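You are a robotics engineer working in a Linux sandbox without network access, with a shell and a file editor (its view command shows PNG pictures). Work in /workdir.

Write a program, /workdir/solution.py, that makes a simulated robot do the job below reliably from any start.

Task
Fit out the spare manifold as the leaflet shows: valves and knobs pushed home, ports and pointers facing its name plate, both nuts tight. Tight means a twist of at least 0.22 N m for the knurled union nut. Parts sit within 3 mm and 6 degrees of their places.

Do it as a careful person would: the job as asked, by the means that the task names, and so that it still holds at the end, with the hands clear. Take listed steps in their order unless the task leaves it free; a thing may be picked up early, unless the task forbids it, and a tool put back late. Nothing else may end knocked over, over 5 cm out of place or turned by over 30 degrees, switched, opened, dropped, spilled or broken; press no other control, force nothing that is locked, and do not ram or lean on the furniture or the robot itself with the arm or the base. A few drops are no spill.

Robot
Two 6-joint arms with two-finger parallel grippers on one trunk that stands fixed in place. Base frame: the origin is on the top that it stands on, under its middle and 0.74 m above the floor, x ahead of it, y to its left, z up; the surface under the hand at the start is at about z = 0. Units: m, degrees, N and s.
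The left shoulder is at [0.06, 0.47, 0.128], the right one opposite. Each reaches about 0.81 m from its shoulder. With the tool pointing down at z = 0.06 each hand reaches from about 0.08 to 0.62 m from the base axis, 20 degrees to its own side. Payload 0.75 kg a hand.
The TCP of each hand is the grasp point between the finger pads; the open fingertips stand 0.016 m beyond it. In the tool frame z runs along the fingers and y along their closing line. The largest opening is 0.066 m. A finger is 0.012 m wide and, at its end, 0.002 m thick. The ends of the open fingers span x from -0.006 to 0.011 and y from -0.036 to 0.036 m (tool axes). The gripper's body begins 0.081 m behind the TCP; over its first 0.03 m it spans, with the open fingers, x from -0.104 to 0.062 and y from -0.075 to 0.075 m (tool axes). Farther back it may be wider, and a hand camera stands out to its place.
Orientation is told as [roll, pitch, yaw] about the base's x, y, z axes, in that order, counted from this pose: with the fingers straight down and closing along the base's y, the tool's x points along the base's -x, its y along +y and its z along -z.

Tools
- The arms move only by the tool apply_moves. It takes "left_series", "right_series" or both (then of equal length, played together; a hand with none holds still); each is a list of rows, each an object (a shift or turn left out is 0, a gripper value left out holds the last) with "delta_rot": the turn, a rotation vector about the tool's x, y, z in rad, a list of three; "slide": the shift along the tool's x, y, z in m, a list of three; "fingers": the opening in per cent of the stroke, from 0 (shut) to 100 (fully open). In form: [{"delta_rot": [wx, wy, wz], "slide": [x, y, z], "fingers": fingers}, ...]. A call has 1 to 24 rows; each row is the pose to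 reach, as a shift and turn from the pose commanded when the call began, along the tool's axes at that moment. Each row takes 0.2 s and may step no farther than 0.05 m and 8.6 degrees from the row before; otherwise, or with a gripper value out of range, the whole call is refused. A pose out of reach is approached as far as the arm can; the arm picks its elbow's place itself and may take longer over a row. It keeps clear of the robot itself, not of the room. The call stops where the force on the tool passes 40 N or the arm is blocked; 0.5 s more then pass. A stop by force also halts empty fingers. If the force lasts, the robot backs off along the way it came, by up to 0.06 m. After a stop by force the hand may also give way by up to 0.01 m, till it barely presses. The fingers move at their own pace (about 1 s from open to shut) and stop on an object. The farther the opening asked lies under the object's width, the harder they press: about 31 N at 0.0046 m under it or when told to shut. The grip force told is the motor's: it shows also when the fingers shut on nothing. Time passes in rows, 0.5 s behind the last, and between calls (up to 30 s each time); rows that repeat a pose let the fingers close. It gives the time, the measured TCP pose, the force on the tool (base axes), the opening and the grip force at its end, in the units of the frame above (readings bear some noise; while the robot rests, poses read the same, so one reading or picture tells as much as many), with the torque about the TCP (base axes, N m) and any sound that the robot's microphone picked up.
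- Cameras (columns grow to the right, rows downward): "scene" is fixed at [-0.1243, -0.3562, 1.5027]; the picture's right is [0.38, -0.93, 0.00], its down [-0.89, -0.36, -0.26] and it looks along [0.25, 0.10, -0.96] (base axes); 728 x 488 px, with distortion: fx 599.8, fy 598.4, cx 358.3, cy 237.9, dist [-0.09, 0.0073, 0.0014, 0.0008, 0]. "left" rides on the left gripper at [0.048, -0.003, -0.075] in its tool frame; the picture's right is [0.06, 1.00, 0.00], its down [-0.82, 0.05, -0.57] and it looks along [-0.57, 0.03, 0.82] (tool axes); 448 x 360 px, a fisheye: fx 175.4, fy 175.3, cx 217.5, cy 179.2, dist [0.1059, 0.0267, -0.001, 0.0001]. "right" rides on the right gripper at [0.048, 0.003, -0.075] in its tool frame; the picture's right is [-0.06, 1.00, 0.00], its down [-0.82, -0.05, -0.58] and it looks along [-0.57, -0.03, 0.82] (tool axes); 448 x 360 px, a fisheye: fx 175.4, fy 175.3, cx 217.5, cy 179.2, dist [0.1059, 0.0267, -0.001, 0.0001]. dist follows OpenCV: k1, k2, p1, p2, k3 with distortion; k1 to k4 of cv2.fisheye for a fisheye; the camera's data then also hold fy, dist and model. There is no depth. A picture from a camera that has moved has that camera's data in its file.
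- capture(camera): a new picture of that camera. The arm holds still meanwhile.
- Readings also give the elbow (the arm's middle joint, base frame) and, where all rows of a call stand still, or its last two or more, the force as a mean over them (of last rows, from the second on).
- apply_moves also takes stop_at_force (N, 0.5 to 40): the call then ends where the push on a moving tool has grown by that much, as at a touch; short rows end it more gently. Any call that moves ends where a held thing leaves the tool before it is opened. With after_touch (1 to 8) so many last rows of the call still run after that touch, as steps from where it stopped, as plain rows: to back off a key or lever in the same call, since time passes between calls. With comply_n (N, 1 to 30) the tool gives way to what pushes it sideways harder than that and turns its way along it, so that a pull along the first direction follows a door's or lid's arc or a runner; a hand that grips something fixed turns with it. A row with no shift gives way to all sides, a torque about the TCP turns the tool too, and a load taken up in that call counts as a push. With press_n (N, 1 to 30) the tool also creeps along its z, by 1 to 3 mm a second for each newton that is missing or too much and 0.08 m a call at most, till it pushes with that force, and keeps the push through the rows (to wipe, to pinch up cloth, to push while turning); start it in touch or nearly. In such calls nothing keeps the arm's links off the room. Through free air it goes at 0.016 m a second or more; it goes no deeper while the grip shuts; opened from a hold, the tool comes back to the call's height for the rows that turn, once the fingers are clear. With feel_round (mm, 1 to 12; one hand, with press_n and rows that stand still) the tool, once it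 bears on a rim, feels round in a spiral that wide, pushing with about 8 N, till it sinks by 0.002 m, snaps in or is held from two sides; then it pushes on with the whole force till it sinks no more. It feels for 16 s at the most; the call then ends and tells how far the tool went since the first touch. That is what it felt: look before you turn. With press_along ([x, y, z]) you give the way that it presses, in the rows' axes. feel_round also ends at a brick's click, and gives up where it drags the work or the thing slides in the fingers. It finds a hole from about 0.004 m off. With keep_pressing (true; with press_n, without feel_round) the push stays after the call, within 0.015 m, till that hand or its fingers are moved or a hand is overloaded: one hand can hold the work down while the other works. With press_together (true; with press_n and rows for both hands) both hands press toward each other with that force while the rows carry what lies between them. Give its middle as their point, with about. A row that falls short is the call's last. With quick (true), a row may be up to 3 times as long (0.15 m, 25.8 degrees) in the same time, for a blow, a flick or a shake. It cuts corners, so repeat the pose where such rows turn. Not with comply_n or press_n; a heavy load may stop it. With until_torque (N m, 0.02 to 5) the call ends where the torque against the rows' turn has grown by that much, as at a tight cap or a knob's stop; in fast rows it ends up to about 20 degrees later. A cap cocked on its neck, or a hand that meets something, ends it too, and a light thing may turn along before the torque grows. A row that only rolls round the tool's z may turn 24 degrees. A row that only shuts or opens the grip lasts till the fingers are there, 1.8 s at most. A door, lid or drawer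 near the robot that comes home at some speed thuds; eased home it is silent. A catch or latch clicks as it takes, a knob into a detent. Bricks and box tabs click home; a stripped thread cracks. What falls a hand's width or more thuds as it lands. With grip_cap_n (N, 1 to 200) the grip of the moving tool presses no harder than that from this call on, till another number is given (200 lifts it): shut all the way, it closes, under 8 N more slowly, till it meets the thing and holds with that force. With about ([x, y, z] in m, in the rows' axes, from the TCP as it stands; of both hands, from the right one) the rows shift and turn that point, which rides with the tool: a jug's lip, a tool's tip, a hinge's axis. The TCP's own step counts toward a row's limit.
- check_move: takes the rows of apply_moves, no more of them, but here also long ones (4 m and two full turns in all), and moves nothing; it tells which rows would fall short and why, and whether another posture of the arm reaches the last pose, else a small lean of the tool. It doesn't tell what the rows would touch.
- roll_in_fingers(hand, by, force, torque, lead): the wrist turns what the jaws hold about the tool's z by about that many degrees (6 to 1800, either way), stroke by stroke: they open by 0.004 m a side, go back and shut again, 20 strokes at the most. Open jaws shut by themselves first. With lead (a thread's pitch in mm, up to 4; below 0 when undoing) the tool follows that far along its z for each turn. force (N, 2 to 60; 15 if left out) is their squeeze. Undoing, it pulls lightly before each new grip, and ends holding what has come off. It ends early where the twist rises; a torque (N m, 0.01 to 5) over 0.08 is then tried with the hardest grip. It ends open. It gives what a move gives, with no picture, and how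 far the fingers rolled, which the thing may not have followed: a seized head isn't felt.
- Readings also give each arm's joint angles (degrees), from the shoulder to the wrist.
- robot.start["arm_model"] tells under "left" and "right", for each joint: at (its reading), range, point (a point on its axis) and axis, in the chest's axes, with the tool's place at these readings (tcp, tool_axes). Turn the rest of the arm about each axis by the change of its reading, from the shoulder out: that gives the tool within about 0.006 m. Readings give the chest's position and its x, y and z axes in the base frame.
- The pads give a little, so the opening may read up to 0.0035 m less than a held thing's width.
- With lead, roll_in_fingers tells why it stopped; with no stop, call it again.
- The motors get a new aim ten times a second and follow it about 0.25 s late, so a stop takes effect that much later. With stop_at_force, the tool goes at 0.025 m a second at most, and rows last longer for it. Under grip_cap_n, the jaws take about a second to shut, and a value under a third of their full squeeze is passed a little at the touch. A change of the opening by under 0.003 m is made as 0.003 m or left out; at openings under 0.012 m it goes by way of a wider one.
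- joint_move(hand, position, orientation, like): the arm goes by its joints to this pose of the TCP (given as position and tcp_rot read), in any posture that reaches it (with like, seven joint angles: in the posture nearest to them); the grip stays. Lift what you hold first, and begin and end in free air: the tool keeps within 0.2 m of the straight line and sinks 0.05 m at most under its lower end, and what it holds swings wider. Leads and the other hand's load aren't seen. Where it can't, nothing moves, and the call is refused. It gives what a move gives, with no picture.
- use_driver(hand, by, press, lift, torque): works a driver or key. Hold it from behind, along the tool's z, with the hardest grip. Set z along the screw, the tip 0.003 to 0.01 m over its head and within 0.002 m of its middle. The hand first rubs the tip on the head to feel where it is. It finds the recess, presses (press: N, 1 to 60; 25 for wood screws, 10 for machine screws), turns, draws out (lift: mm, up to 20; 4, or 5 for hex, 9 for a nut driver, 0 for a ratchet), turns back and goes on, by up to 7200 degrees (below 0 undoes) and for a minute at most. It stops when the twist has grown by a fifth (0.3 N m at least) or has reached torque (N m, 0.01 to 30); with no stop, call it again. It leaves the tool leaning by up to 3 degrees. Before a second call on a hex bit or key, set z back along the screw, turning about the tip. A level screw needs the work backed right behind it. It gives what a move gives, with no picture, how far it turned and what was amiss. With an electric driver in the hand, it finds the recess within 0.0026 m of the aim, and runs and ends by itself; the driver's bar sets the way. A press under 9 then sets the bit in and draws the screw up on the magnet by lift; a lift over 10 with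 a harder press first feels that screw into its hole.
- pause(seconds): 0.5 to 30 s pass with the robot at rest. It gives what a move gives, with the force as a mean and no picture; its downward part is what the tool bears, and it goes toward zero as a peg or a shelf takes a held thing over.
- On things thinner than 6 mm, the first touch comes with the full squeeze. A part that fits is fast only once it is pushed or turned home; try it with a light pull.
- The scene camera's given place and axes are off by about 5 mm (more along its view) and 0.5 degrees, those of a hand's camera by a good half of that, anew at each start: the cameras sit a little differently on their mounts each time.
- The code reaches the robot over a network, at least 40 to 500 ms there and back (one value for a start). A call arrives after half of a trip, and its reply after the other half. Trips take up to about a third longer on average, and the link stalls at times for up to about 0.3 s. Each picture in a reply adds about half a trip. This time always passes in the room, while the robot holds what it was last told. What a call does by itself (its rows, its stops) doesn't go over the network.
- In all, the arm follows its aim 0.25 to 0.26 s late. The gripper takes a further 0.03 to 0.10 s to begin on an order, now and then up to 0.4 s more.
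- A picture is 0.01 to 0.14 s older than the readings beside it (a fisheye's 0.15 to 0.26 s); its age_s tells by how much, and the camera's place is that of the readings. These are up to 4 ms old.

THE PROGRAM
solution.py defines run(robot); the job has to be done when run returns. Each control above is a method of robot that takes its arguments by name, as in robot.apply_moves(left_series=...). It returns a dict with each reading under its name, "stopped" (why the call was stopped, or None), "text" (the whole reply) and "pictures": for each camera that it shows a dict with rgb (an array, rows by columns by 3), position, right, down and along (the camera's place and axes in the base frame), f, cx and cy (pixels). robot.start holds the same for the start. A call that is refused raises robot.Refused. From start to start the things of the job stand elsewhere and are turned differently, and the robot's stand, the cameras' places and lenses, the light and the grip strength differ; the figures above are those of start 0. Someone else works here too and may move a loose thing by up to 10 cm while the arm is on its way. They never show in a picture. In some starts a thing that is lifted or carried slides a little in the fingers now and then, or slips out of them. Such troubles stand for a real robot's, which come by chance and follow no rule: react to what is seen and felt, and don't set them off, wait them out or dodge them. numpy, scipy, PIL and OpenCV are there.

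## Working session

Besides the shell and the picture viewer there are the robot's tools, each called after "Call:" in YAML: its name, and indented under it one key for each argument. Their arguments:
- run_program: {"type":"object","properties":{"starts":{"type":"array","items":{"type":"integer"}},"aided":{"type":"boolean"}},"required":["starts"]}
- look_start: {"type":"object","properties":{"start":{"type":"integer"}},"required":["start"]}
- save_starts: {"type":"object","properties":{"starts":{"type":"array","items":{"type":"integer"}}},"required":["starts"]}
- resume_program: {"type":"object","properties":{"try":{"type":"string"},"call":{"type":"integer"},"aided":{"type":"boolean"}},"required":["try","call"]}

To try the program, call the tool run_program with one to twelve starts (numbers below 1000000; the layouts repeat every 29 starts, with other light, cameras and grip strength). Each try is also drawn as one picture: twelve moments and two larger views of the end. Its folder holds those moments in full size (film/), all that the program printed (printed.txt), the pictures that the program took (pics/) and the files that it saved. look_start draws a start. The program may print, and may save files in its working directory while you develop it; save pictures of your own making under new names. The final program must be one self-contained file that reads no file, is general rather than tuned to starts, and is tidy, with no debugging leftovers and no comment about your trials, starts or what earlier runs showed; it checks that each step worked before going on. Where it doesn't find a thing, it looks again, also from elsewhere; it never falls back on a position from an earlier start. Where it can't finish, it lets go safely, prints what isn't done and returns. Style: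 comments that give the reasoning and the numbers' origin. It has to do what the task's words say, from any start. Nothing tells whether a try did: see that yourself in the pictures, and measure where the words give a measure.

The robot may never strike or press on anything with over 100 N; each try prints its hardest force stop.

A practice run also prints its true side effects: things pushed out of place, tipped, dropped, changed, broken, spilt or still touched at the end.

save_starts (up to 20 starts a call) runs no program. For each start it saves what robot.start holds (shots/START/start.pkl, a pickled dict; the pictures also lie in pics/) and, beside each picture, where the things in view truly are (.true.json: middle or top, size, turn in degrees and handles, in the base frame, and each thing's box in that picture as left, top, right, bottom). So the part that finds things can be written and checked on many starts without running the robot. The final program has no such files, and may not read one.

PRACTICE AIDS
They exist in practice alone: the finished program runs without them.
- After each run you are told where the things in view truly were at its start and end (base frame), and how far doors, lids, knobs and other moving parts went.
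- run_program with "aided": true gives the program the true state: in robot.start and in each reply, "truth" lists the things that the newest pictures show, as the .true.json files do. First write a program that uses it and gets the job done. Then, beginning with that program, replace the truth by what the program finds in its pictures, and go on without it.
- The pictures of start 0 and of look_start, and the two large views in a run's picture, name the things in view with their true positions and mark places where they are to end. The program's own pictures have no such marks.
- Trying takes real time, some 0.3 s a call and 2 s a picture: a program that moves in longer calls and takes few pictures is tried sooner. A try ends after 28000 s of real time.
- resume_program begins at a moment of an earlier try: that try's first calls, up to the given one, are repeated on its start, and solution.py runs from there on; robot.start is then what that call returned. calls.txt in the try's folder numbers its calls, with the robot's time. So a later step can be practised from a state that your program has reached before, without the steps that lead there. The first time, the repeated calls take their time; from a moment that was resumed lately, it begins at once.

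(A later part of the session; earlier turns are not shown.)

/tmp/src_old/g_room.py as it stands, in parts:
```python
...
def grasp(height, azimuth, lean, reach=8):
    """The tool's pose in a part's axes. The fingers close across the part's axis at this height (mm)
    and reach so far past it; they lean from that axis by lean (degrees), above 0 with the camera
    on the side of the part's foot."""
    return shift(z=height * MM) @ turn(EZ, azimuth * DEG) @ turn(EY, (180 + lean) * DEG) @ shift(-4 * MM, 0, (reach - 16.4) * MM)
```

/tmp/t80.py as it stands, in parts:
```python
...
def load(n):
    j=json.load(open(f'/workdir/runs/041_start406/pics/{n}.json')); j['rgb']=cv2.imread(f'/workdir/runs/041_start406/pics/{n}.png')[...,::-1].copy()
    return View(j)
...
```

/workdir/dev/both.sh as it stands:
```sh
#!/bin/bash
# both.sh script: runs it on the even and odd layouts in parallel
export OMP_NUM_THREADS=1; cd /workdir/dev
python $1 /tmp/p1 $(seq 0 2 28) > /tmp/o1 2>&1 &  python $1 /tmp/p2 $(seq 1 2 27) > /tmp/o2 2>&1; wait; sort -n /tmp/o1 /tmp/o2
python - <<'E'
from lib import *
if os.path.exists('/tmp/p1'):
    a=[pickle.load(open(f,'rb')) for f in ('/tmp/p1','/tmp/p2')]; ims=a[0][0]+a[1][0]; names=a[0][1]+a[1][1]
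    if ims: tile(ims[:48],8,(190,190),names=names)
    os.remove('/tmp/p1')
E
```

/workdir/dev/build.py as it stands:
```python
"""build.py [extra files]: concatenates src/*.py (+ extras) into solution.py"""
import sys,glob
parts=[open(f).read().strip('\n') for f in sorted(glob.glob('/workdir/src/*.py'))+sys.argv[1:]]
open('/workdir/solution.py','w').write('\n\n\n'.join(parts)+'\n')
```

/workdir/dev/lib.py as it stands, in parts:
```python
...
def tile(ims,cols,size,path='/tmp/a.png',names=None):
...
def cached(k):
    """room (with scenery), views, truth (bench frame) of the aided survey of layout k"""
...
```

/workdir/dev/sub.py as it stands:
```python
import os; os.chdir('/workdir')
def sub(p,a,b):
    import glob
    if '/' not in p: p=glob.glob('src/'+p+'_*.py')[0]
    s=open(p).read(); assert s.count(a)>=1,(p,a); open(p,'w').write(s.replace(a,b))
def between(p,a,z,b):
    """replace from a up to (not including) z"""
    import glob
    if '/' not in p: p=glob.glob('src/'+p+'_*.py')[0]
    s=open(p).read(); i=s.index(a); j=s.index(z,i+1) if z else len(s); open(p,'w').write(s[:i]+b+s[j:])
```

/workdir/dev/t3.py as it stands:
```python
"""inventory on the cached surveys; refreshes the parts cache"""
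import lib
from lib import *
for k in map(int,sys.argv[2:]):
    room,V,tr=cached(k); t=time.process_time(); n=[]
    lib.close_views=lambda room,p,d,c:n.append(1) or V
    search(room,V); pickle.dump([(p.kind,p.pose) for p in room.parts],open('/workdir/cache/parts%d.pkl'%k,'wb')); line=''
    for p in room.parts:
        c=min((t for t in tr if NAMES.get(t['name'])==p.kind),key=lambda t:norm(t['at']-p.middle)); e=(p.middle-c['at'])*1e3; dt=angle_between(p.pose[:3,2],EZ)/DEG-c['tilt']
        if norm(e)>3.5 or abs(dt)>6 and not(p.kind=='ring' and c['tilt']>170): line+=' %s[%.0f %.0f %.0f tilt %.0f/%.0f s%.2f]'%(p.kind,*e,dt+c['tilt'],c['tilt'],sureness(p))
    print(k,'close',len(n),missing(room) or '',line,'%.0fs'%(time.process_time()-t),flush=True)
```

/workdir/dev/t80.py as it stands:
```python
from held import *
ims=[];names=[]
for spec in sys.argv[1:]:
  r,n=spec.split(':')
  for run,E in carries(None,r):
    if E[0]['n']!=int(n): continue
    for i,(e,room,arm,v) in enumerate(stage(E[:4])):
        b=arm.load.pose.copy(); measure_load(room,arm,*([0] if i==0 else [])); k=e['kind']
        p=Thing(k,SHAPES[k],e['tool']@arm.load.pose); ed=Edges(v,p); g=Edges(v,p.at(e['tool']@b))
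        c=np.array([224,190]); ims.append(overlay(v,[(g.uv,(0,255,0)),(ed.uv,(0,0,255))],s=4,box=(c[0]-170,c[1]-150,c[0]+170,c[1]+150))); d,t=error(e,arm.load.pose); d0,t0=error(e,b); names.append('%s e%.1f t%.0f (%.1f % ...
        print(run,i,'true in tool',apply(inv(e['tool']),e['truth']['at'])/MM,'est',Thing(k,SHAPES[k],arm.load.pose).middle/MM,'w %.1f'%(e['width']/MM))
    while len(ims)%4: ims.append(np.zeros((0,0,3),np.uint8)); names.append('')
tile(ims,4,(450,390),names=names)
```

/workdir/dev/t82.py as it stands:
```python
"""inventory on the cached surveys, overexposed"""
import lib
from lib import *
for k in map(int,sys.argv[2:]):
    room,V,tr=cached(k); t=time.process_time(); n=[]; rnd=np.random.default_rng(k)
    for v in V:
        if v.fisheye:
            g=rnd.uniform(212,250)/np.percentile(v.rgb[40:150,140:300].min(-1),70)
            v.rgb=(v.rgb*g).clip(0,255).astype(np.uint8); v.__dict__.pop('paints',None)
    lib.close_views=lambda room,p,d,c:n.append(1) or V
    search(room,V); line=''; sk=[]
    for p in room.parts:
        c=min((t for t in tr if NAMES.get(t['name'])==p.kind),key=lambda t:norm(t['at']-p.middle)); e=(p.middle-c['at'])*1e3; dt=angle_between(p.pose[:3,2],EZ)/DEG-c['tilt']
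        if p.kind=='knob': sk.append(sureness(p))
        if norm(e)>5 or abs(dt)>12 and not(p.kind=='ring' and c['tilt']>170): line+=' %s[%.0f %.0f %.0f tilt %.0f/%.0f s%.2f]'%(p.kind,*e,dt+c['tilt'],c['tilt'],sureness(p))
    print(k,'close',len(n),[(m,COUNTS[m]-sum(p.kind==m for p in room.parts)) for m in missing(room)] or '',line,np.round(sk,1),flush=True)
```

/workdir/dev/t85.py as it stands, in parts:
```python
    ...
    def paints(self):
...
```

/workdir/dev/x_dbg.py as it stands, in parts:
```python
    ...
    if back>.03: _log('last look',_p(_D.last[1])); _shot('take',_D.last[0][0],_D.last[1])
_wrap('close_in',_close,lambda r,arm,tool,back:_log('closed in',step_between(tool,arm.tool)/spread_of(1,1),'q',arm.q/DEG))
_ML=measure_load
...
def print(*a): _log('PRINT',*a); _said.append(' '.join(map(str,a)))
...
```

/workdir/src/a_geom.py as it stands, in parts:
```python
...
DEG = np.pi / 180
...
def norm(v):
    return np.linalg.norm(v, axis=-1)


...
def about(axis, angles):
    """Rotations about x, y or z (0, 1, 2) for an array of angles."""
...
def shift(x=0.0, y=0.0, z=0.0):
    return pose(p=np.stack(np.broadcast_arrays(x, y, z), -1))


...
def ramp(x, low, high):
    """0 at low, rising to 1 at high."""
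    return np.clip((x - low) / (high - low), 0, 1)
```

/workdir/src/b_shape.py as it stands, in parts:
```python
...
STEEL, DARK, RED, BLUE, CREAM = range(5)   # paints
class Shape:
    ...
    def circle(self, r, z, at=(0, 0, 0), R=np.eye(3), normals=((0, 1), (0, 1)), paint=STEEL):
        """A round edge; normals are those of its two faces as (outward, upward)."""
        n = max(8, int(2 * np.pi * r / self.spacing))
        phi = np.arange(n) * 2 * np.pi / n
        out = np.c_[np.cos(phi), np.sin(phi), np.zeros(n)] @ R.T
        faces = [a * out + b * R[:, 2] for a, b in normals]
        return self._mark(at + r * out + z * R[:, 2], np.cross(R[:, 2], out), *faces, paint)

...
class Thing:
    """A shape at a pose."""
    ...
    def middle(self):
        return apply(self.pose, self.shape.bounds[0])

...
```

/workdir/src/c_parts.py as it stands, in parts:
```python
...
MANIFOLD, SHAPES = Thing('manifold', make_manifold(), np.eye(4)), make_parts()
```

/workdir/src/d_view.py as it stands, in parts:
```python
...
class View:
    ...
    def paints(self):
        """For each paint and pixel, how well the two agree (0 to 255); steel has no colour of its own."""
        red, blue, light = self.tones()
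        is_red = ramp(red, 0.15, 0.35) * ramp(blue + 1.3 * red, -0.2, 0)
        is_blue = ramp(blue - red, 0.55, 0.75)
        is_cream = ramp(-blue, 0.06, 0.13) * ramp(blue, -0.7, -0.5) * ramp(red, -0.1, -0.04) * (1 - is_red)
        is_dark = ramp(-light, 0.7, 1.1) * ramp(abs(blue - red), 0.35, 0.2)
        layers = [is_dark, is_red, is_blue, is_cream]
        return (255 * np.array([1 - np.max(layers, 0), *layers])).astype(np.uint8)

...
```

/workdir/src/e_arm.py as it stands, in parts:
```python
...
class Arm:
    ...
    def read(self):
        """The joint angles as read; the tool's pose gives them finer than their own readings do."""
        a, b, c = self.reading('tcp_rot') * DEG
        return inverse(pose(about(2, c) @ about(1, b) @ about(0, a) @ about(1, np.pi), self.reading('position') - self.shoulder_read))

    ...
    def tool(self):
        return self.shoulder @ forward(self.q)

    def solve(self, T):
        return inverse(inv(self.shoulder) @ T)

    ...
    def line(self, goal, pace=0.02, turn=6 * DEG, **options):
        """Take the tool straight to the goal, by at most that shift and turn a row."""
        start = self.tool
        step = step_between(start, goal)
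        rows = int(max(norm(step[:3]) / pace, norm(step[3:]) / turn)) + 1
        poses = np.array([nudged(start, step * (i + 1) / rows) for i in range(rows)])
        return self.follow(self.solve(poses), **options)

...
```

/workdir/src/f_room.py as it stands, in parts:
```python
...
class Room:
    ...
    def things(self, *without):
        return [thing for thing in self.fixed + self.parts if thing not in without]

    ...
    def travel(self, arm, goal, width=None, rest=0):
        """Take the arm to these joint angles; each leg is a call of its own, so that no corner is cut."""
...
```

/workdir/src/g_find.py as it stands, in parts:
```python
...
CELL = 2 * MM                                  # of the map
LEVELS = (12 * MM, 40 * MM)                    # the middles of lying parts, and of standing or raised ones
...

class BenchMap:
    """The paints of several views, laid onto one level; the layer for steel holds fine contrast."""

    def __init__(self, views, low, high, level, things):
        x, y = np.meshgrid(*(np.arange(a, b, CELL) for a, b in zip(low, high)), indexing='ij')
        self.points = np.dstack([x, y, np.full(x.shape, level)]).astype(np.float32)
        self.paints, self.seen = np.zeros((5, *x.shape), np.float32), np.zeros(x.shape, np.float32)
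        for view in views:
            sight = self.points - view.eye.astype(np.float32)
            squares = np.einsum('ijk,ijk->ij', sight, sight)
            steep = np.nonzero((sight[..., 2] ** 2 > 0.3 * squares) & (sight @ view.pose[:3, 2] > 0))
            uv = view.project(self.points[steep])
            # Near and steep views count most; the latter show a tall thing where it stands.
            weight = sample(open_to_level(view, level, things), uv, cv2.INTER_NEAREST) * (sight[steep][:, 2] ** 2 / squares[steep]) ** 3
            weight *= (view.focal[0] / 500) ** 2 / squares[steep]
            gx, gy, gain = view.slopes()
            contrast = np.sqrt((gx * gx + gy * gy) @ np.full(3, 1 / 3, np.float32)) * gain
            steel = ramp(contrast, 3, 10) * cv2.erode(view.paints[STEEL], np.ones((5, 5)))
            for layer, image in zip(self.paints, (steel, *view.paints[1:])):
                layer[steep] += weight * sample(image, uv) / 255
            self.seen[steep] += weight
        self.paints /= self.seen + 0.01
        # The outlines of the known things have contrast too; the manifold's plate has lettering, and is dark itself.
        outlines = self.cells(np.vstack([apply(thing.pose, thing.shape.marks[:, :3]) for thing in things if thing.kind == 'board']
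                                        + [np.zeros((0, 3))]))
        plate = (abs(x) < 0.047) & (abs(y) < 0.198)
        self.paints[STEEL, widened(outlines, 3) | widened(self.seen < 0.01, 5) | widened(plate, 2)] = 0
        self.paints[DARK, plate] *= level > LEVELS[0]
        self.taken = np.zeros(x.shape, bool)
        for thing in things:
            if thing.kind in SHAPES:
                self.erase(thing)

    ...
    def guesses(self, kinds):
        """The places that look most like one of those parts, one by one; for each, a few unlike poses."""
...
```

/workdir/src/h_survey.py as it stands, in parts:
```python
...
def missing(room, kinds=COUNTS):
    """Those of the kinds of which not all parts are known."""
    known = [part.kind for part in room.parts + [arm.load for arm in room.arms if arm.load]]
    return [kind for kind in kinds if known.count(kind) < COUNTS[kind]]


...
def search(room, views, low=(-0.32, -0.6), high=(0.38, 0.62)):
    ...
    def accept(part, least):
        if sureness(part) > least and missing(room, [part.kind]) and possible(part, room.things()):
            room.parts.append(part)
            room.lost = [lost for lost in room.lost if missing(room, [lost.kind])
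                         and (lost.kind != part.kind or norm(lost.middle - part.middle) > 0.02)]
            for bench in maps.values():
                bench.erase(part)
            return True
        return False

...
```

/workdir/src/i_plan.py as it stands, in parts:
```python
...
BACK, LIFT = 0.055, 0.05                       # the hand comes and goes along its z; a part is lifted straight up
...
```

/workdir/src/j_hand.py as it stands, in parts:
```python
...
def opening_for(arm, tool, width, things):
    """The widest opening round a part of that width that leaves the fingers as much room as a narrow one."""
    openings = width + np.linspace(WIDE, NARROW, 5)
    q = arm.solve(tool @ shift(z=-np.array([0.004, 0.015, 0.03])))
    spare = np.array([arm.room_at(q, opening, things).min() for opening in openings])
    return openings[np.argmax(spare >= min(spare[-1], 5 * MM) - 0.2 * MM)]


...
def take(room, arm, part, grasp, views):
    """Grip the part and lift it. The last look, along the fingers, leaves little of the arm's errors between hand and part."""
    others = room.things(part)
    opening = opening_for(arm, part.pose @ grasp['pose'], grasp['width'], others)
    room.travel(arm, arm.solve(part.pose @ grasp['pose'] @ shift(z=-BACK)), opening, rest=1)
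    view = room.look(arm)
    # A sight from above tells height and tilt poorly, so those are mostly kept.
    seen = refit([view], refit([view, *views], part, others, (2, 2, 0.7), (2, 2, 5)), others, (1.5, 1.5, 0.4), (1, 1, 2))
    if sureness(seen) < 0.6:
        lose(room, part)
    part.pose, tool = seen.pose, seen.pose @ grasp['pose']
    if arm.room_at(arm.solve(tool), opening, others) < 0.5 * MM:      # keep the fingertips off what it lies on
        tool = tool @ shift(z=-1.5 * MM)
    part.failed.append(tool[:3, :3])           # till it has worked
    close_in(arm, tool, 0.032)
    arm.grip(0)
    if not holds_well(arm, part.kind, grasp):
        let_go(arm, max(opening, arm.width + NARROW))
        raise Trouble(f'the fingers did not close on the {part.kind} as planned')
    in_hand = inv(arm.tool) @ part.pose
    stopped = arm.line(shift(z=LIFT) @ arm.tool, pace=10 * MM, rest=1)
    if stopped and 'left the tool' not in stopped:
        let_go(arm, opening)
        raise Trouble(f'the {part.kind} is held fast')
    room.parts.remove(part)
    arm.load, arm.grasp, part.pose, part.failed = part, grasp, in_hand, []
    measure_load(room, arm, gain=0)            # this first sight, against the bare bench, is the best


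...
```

```bash
cd /workdir/dev; export OMP_NUM_THREADS=1; cat > /tmp/e.py <<'E'
from sub import *
sub('d',"""        is_cream = ramp(-blue, 0.06, 0.13) * ramp(blue, -0.7, -0.5) * ramp(red, -0.1, -0.04) * (1 - is_red)
""","""        # Lit cream is brighter than the bench. In glare its green is cut off at 255, which makes it paler, and then its blue.
        glare, white = (ramp(self.rgb[..., channel].astype(np.float32), 242, 252) for channel in (1, 2))
        is_cream = ramp(0.05 * glare - blue, 0.06, 0.13) * ramp(blue, -0.7, -0.5) * ramp(red, -0.1, -0.04) * (1 - white)
        enclosed = cv2.morphologyEx(np.maximum(is_cream, is_red), cv2.MORPH_CLOSE, np.ones((31, 31)))      # px; a near knob's head
        is_cream = np.maximum(is_cream, glare * enclosed) * (1 - is_red)
""")
sub('g',"""            room.lost = [lost for lost in room.lost if missing(room, [lost.kind])
                         and (lost.kind != part.kind or norm(lost.middle - part.middle) > 0.02)]
""","""            same = [lost for lost in room.lost if lost.kind == part.kind and norm(lost.middle - part.middle) < 0.02]
            for lost in same:                  # it was only seen poorly; what went wrong with it is not to be repeated
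                part.failed, part.troubles = lost.failed, lost.troubles
            room.lost = [lost for lost in room.lost if missing(room, [lost.kind]) and lost not in same]
""")
sub('j',"""    others = room.things(part)
    opening = opening_for(arm, part.pose @ grasp['pose'], grasp['width'], others)
    room.travel(arm, arm.solve(part.pose @ grasp['pose'] @ shift(z=-BACK)), opening, rest=1)
""","""    others, tool = room.things(part), part.pose @ grasp['pose']
    part.failed.append(tool[:3, :3])           # till it has worked
    opening = opening_for(arm, tool, grasp['width'], others)
    room.travel(arm, arm.solve(tool @ shift(z=-BACK)), opening, rest=1)
""")
sub('j',"""    part.failed.append(tool[:3, :3])           # till it has worked
    close_in""","""    close_in""")
E
python -c "import sys; sys.path.insert(0,'.'); exec(open('/tmp/e.py').read())"; cd /workdir; python dev/build.py; python /tmp/t80.py; cd dev;  (python t82.py /tmp/p1 0 1 2 3 4 5 6 > /tmp/b1 2>&1 & python t82.py /tmp/p2 7 8 9 10 11 12 13 > /tmp/b2 2>&1; wait); cat /tmp/b1 /tmp/b2 | cut -c1-170
```

```text
795_left share 0.50 colour 0.70 sure 1.07 clipped 0.58
811_left share 0.37 colour 0.69 sure 0.76 clipped 0.52
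826_left share 0.34 colour 0.51 sure 0.52 clipped 0.52
806_left share 0.49 colour 0.62 sure 0.92 clipped 0.52
808_left share 0.68 colour 0.89 sure 1.83 clipped 0.0
800_left share 0.38 colour 0.58 sure 0.68 clipped 0.51
841_left share 0.39 colour 0.48 sure 0.58 clipped 0.7
855_left share 0.58 colour 0.70 sure 1.24 clipped 0.55
868_left share 0.71 colour 0.88 sure 1.89 clipped 0.0
883_left share 0.70 colour 0.88 sure 1.86 clipped 0.0
897_left share 0.34 colour 0.09 sure 0.10 clipped 0.0
0 close 4 [('nipple', 1)]  [1.4 1.1 1.4 1.5]
1 close 3 [('nipple', 1)]  [1.5 1.5 1.5 1.2]
2 close 4 [('nipple', 1)]  [1.4 1.1 1.5 1.3]
3 close 0   [1.2 1.4 1.6 1.5]
4 close 4 [('nipple', 1)]  [1.1 1.1 1.2 1.1]
5 close 2   nipple[-137 88 -2 tilt 62/0 s0.95] [1.1 1.1 1.3 1.2]
6 close 1   nipple[59 444 -7 tilt 93/0 s0.87] [1.2 1.1 1.2 1.3]
7 close 4 [('nipple', 1)]  [1.3 1.2 1.4 1.1]
8 close 0   [1.3 1.1 1.4 1.1]
9 close 0   nipple[-0 -2 5 tilt 13/16 s1.03] [1.3 1.  1.1 1. ]
10 close 4 [('nipple', 1)]  [1.1 1.2 1.5 1.1]
11 close 1   nipple[118 381 0 tilt 101/0 s1.03] [1.3 1.3 1.2 1. ]
12 close 4 [('nipple', 1)]  [1.2 1.6 1.3 1.2]
13 close 6 [('knob', 1), ('nipple', 1)]  [1.  1.  1.2]Traceback (most recent call last):
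  File "<string>", line 1, in <module>
    import sys; sys.path.insert(0,'.'); exec(open('/tmp/e.py').read())
                                        ~~~~^^^^^^^^^^^^^^^^^^^^^^^^^^
  File "<string>", line 9, in <module>
  File "/workdir/dev/sub.py", line 5, in sub
    s=open(p).read(); assert s.count(a)>=1,(p,a); open(p,'w').write(s.replace(a,b))
                             ^^^^^^^^^^^^^
AssertionError: ('src/g_find.py', '            room.lost = [lost for lost in room.lost if missing(room, [lost.kind])\n                         and (lost.kind != part.kind or norm(lost.middle - part.middle) > 0.02)]\n')
```

```bash
cd /workdir/dev; export OMP_NUM_THREADS=1; python - <<'E'
s=open('/tmp/e.py').read()
i=s.index("sub('d'"); j=s.index("sub('g'")
s=s[:i]+s[j:].replace("sub('g'","sub('h'")
open('/tmp/e.py','w').write(s)
E
python -c "import sys; sys.path.insert(0,'.'); exec(open('/tmp/e.py').read())"; cat > t86.py <<'E'
"""the steel layer under glare"""
import lib
from lib import *
ims=[];names=[]
for k in map(int,sys.argv[1:]):
  for over in (0,1):
    room,V,tr=cached(k); rnd=np.random.default_rng(k)
    parts=[Thing(kind,SHAPES[kind],T) for kind,T in pickle.load(open('/workdir/cache/parts%d.pkl'%k,'rb'))]
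    nip=[p for p in parts if p.kind=='nipple'][0]; room.parts=[p for p in parts if p is not nip]
    for v in V:
        if v.fisheye and over:
            g=rnd.uniform(212,250)/np.percentile(v.rgb[40:150,140:300].min(-1),70)
            v.rgb=(v.rgb*g).clip(0,255).astype(np.uint8); v.__dict__.pop('paints',None)
    m=BenchMap(V,(-0.32,-0.6),(0.38,0.62),LEVELS[0],room.things())
    d=[norm(g[0].middle[:2]-nip.middle[:2]) for g,_ in zip(m.guesses(['nipple']),range(30))]
    rank=next((i for i,x in enumerate(d) if x<.025),None); print(k,over,'rank',rank,len(d),flush=True)
    im=np.dstack([(m.paints[STEEL]*255).clip(0,255).astype(np.uint8)]*3); c=((nip.middle[:2]-(-0.32,-0.6))/CELL).astype(int)
    cv2.circle(im,(int(c[1]),int(c[0])),18,(0,0,255)); ims.append(im); names.append('%d %d'%(k,over))
tile(ims[:6],2,(610,350),names=names)
E
python t86.py 0 1 2
```

```text
0 0 rank 0 30
0 1 rank 6 30
1 0 rank 0 30
1 1 rank 6 30
2 0 rank 0 30
2 1 rank 27 30
```

View /tmp/a.png

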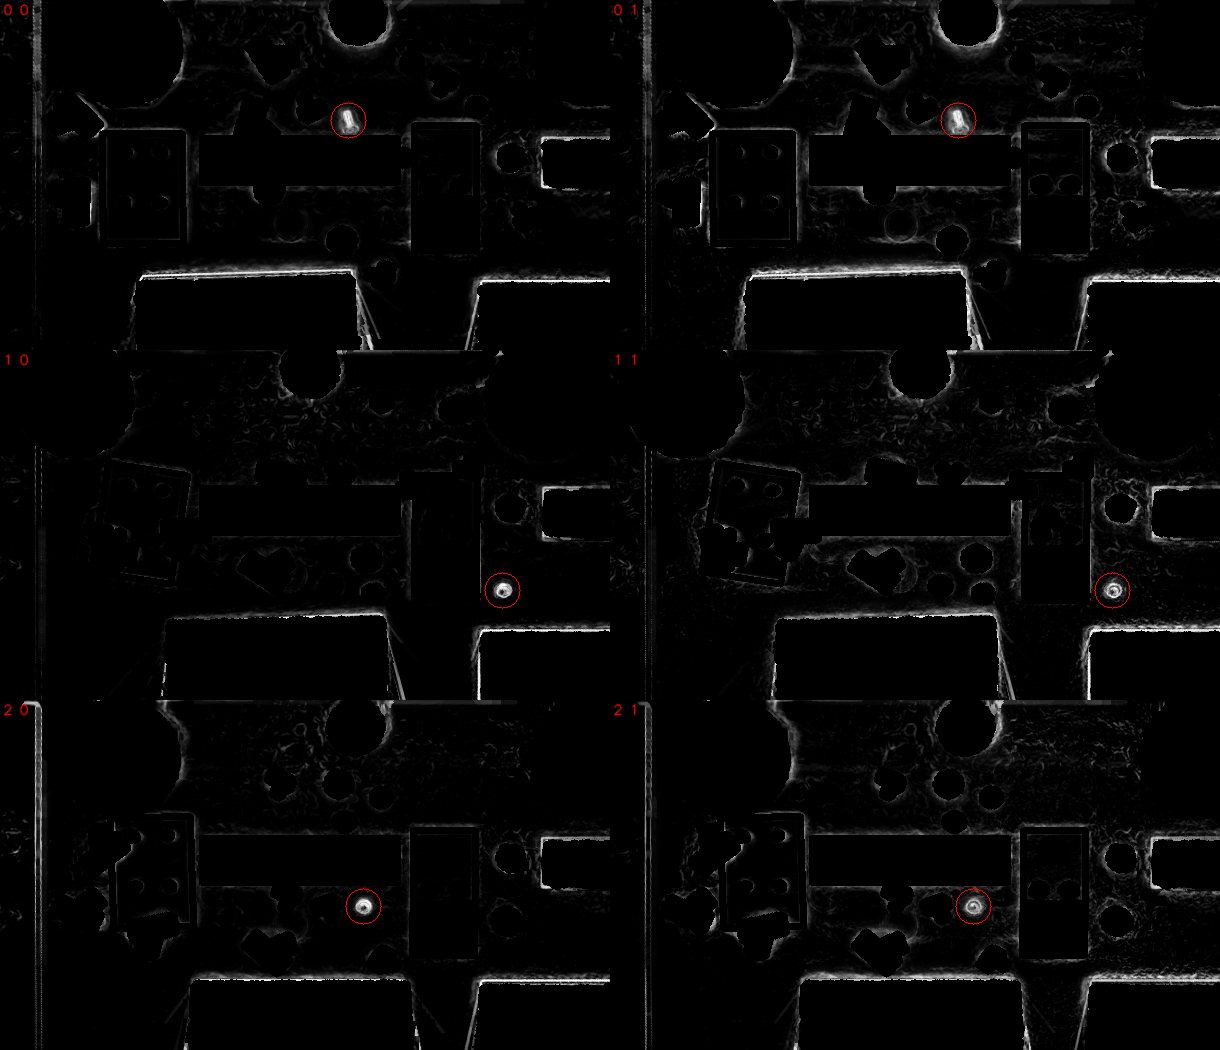

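```bash
cd /workdir/dev; export OMP_NUM_THREADS=1; cat > t87.py <<'E'
"""rank of the nipple among the steel guesses, with long lines taken out"""
import lib
from lib import *
def unlined(layer,n,grow):
    thick=cv2.dilate(layer,np.ones((grow,grow)))
    lines=[]
    for a in np.arange(0,180,10)*DEG:
        d=np.round(n*np.array([np.cos(a),np.sin(a)])).astype(int)
        k=cv2.line(np.zeros((2*n+1,2*n+1),np.uint8),(n-d).tolist(),(n+d).tolist(),1)
        lines.append(cv2.morphologyEx(thick,cv2.MORPH_OPEN,k))
    return np.maximum(layer-np.max(lines,0),0)
for k in map(int,sys.argv[2:]):
  out=''
  for over in (0,1):
    room,V,tr=cached(k); rnd=np.random.default_rng(k)
    parts=[Thing(kind,SHAPES[kind],T) for kind,T in pickle.load(open('/workdir/cache/parts%d.pkl'%k,'rb'))]
    nip=[p for p in parts if p.kind=='nipple'][0]; room.parts=[p for p in parts if p is not nip]
    for v in V:
        if v.fisheye and over:
            g=rnd.uniform(212,250)/np.percentile(v.rgb[40:150,140:300].min(-1),70)
            v.rgb=(v.rgb*g).clip(0,255).astype(np.uint8); v.__dict__.pop('paints',None)
    m=BenchMap(V,(-0.32,-0.6),(0.38,0.62),LEVELS[0],room.things()); L=m.paints[STEEL].copy(); out+=' |'
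    for var in (None,(18,3),(18,5)):
        m.paints[STEEL]=L if var is None else unlined(L,*var)
        rank=next((i for g,i in zip(m.guesses(['nipple']),range(30)) if norm(g[0].middle[:2]-nip.middle[:2])<.025),99); out+=' %2d'%rank
  print(k,out,flush=True)
E
cd ..; sh dev/both.sh t87.py | paste - - -
```

```text
        ~~~~~~~~~~~~~~~~~~~~~~~~~~~~~~~~~~~~~~^^^	    nip=[p for p in parts if p.kind=='nipple'][0]; room.parts=[p for p in parts if p is not nip]	  File "/workdir/dev/t87.py", line 17, in <module>
0  |  0  0  0 |  6  0  0	IndexError: list index out of range	Traceback (most recent call last):
1  |  0  0  0 |  6  0  0	2  |  0  0  0 | 27  0  0	3  |  0  0  0 |  0  0  0
4  |  1  0  0 |  8  0  0	5  |  0  0  0 | 13  0  0	6  |  0  0  0 |  9  0  0
7  |  0  0  0 | 11  0  0	8  |  0  0  0 |  0  0  0	10  |  0  0  0 | 27  0  0
12  |  0  0  0 | 16  0  0	14  |  0  0  0 | 17  0  0	16  |  0  0  0 | 10  0  0
18  |  3  0  0 |  1  0  0	20  |  0  0  0 | 24  0  0	22  |  2  0  0 | 20  0  0
24  |  0  0  0 | 10  0  0	26  |  0  0  0 |  3  0  0	28  |  0  0  0 | 19  0  0
```

```bash
cd /workdir/dev; export OMP_NUM_THREADS=1; cat > /tmp/e.py <<'E'
from sub import *
sub('g',"""class BenchMap:
""","""def without_lines(layer):
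    \"\"\"The layer less all that runs straight for longer than a part (36 cells), as the edges of the bench and the leaflets do.\"\"\"
    ends = np.round(18 * about(2, np.arange(0, 180, 10) * DEG)[:, :2, 0]).astype(int)
    rules = [cv2.line(np.zeros((37, 37), np.uint8), (18 - end).tolist(), (18 + end).tolist(), 1) for end in ends]
    thick = cv2.dilate(layer, np.ones((3, 3)))
    return np.maximum(layer - np.max([cv2.morphologyEx(thick, cv2.MORPH_OPEN, rule) for rule in rules], 0), 0)


class BenchMap:
""")
sub('g',"""        self.paints[DARK, plate] *= level > LEVELS[0]
""","""        self.paints[STEEL] = without_lines(self.paints[STEEL])
        self.paints[DARK, plate] *= level > LEVELS[0]
""")
E
python -c "import sys; sys.path.insert(0,'.'); exec(open('/tmp/e.py').read())"; cd ..; time sh dev/both.sh t3.py | cut -c1-150 | paste - - 
```

```text
0 close 0   10s	1 close 0   10s
2 close 0   10s	3 close 0   10s
4 close 0   nut[-1 1 -5 tilt 5/15 s1.10] 11s	5 close 0   nut[2 -0 -3 tilt 2/12 s1.43] 10s
6 close 0   11s	7 close 0   10s
8 close 0   15s	9 close 0   nut[1 0 -2 tilt 4/12 s1.45] knob[0 -2 3 tilt 90/90 s1.26] nipple[0 -2 4 tilt 11/16 s1.02] 12s
10 close 0   11s	11 close 0   11s
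12 close 0   ring[0 0 0 tilt 1/8 s1.61] 11s	13 close 1   17s
14 close 0   10s	15 close 0   11s
16 close 2   33s	17 close 0   10s
18 close 0   10s	19 close 1   knob[1 -3 -1 tilt 90/90 s1.25] ring[-0 1 -2 tilt 10/0 s1.07] 14s
20 close 0   10s	21 close 0   11s
22 close 0   14s	23 close 0   12s
24 close 0   10s	25 close 0   9s
26 close 0   11s	27 close 1   30s
28 close 0   11s	
real	3m13.630s
user	6m8.351s
sys	0m0.582s
```

```bash
cd /workdir; export OMP_NUM_THREADS=1; time sh dev/both.sh t82.py | sed 's/ \[[0-9. ]*\]$//' | cut -c1-110 | paste - - -; head -12 dev/t72.py
```

```text
0 close 0  	1 close 0  	2 close 0  
3 close 0  	4 close 0  	5 close 0  
6 close 0  	7 close 0  	8 close 0  
9 close 0   nipple[-0 -3 5 tilt 13/16 s1.03]	10 close 0  	11 close 1  
12 close 0  	13 close 2 [('knob', 1)] 	14 close 0  
15 close 0  	16 close 0  	17 close 0  
18 close 0  	19 close 1   ring[-0 0 -1 tilt 14/0 s1.04]	20 close 0  
21 close 4 [('knob', 2)] 	22 close 1  	23 close 0   valve[-276 623 46 tilt 145/90 s1.14]
24 close 0  	25 close 0  	26 close 0  
27 close 0  	28 close 0  	
"""python t72.py kinds variantfile [pattern]: errors after each look"""
from held import *
if sys.argv[2]!='-': exec(open(sys.argv[2]).read())
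R=[];t0=time.process_time()
for run,E in carries(sys.argv[1].split(','),sys.argv[3] if len(sys.argv)>3 else '*'):
    if not E[0]['truth'] or '035_start165' in run: continue
    out=[]
    for e,room,arm,v in stage(E):
        b=arm.load.pose
        try: ok=measure_load(room,arm,*([0] if e is E[0] else []))
        except Trouble: break
        d,t=error(e,arm.load.pose); out.append((norm(d),abs(t),ok,arm.load.pose is not b)); R.append(out[-1])
real	3m29.920s
user	6m31.796s
sys	0m0.613s
```

```bash
cd /workdir/dev; export OMP_NUM_THREADS=1; (python t72.py knob - 2>&1 | tail -4 | cut -c1-200) ; cd ..; cp src/d_view.py /tmp/d_new.py; cp old/src_v2/d_view.py src/d_view.py; cd dev; (python t72.py knob - 2>&1 | tail -4 | cut -c1-200); cp /tmp/d_new.py ../src/d_view.py; cd ..; python dev/build.py; diff old/final_v2.py solution.py; awk 'length>150' solution.py
```

```text
030_start144 821 knob lean 75 3.0 0* | 0.9 1 | 0.6 1
039_start338 544 knob lean 90 3.1 1* | 2.9 0 | 2.9 1
039_start339 689 knob lean 75 3.0 0* | 0.2 0 | 0.5 1
705 looks; >3mm 9 >5deg 0 median [1.02 0.54] p90 [1.92 1.25] time 65
030_start144 821 knob lean 75 3.0 0* | 0.9 1 | 0.6 1
039_start338 544 knob lean 90 3.1 1* | 2.9 0 | 2.9 1
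039_start339 689 knob lean 75 3.0 0* | 0.2 0 | 0.5 1
705 looks; >3mm 9 >5deg 0 median [1.03 0.54] p90 [1.92 1.25] time 63
533c533,537
<         is_cream = ramp(-blue, 0.06, 0.13) * ramp(blue, -0.7, -0.5) * ramp(red, -0.1, -0.04) * (1 - is_red)
---
>         # Lit cream is brighter than the bench. In glare its green is cut off at 255, which makes it paler, and then its blue.
>         glare, white = (ramp(self.rgb[..., channel].astype(np.float32), 242, 252) for channel in (1, 2))
>         is_cream = ramp(0.05 * glare - blue, 0.06, 0.13) * ramp(blue, -0.7, -0.5) * ramp(red, -0.1, -0.04) * (1 - white)
>         enclosed = cv2.morphologyEx(np.maximum(is_cream, is_red), cv2.MORPH_CLOSE, np.ones((31, 31)))      # px; a near knob's head
>         is_cream = np.maximum(is_cream, glare * enclosed) * (1 - is_red)
1235a1240,1247
> def without_lines(layer):
>     """The layer less all that runs straight for longer than a part (36 cells), as the edges of the bench and the leaflets do."""
>     ends = np.round(18 * about(2, np.arange(0, 180, 10) * DEG)[:, :2, 0]).astype(int)
>     rules = [cv2.line(np.zeros((37, 37), np.uint8), (18 - end).tolist(), (18 + end).tolist(), 1) for end in ends]
>     thick = cv2.dilate(layer, np.ones((3, 3)))
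>     return np.maximum(layer - np.max([cv2.morphologyEx(thick, cv2.MORPH_OPEN, rule) for rule in rules], 0), 0)
> 
> 
1262a1275
>         self.paints[STEEL] = without_lines(self.paints[STEEL])
1567,1568c1580,1583
<             room.lost = [lost for lost in room.lost if missing(room, [lost.kind])
<                          and (lost.kind != part.kind or norm(lost.middle - part.middle) > 0.02)]
---
>             same = [lost for lost in room.lost if lost.kind == part.kind and norm(lost.middle - part.middle) < 0.02]
>             for lost in same:                  # it was only seen poorly; what went wrong with it is not to be repeated
>                 part.failed, part.troubles = lost.failed, lost.troubles
>             room.lost = [lost for lost in room.lost if missing(room, [lost.kind]) and lost not in same]
1834,1836c1849,1852
<     others = room.things(part)
<     opening = opening_for(arm, part.pose @ grasp['pose'], grasp['width'], others)
<     room.travel(arm, arm.solve(part.pose @ grasp['pose'] @ shift(z=-BACK)), opening, rest=1)
---
>     others, tool = room.things(part), part.pose @ grasp['pose']
>     part.failed.append(tool[:3, :3])           # till it has worked
>     opening = opening_for(arm, tool, grasp['width'], others)
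>     room.travel(arm, arm.solve(tool @ shift(z=-BACK)), opening, rest=1)
1845d1860
<     part.failed.append(tool[:3, :3])           # till it has worked
```

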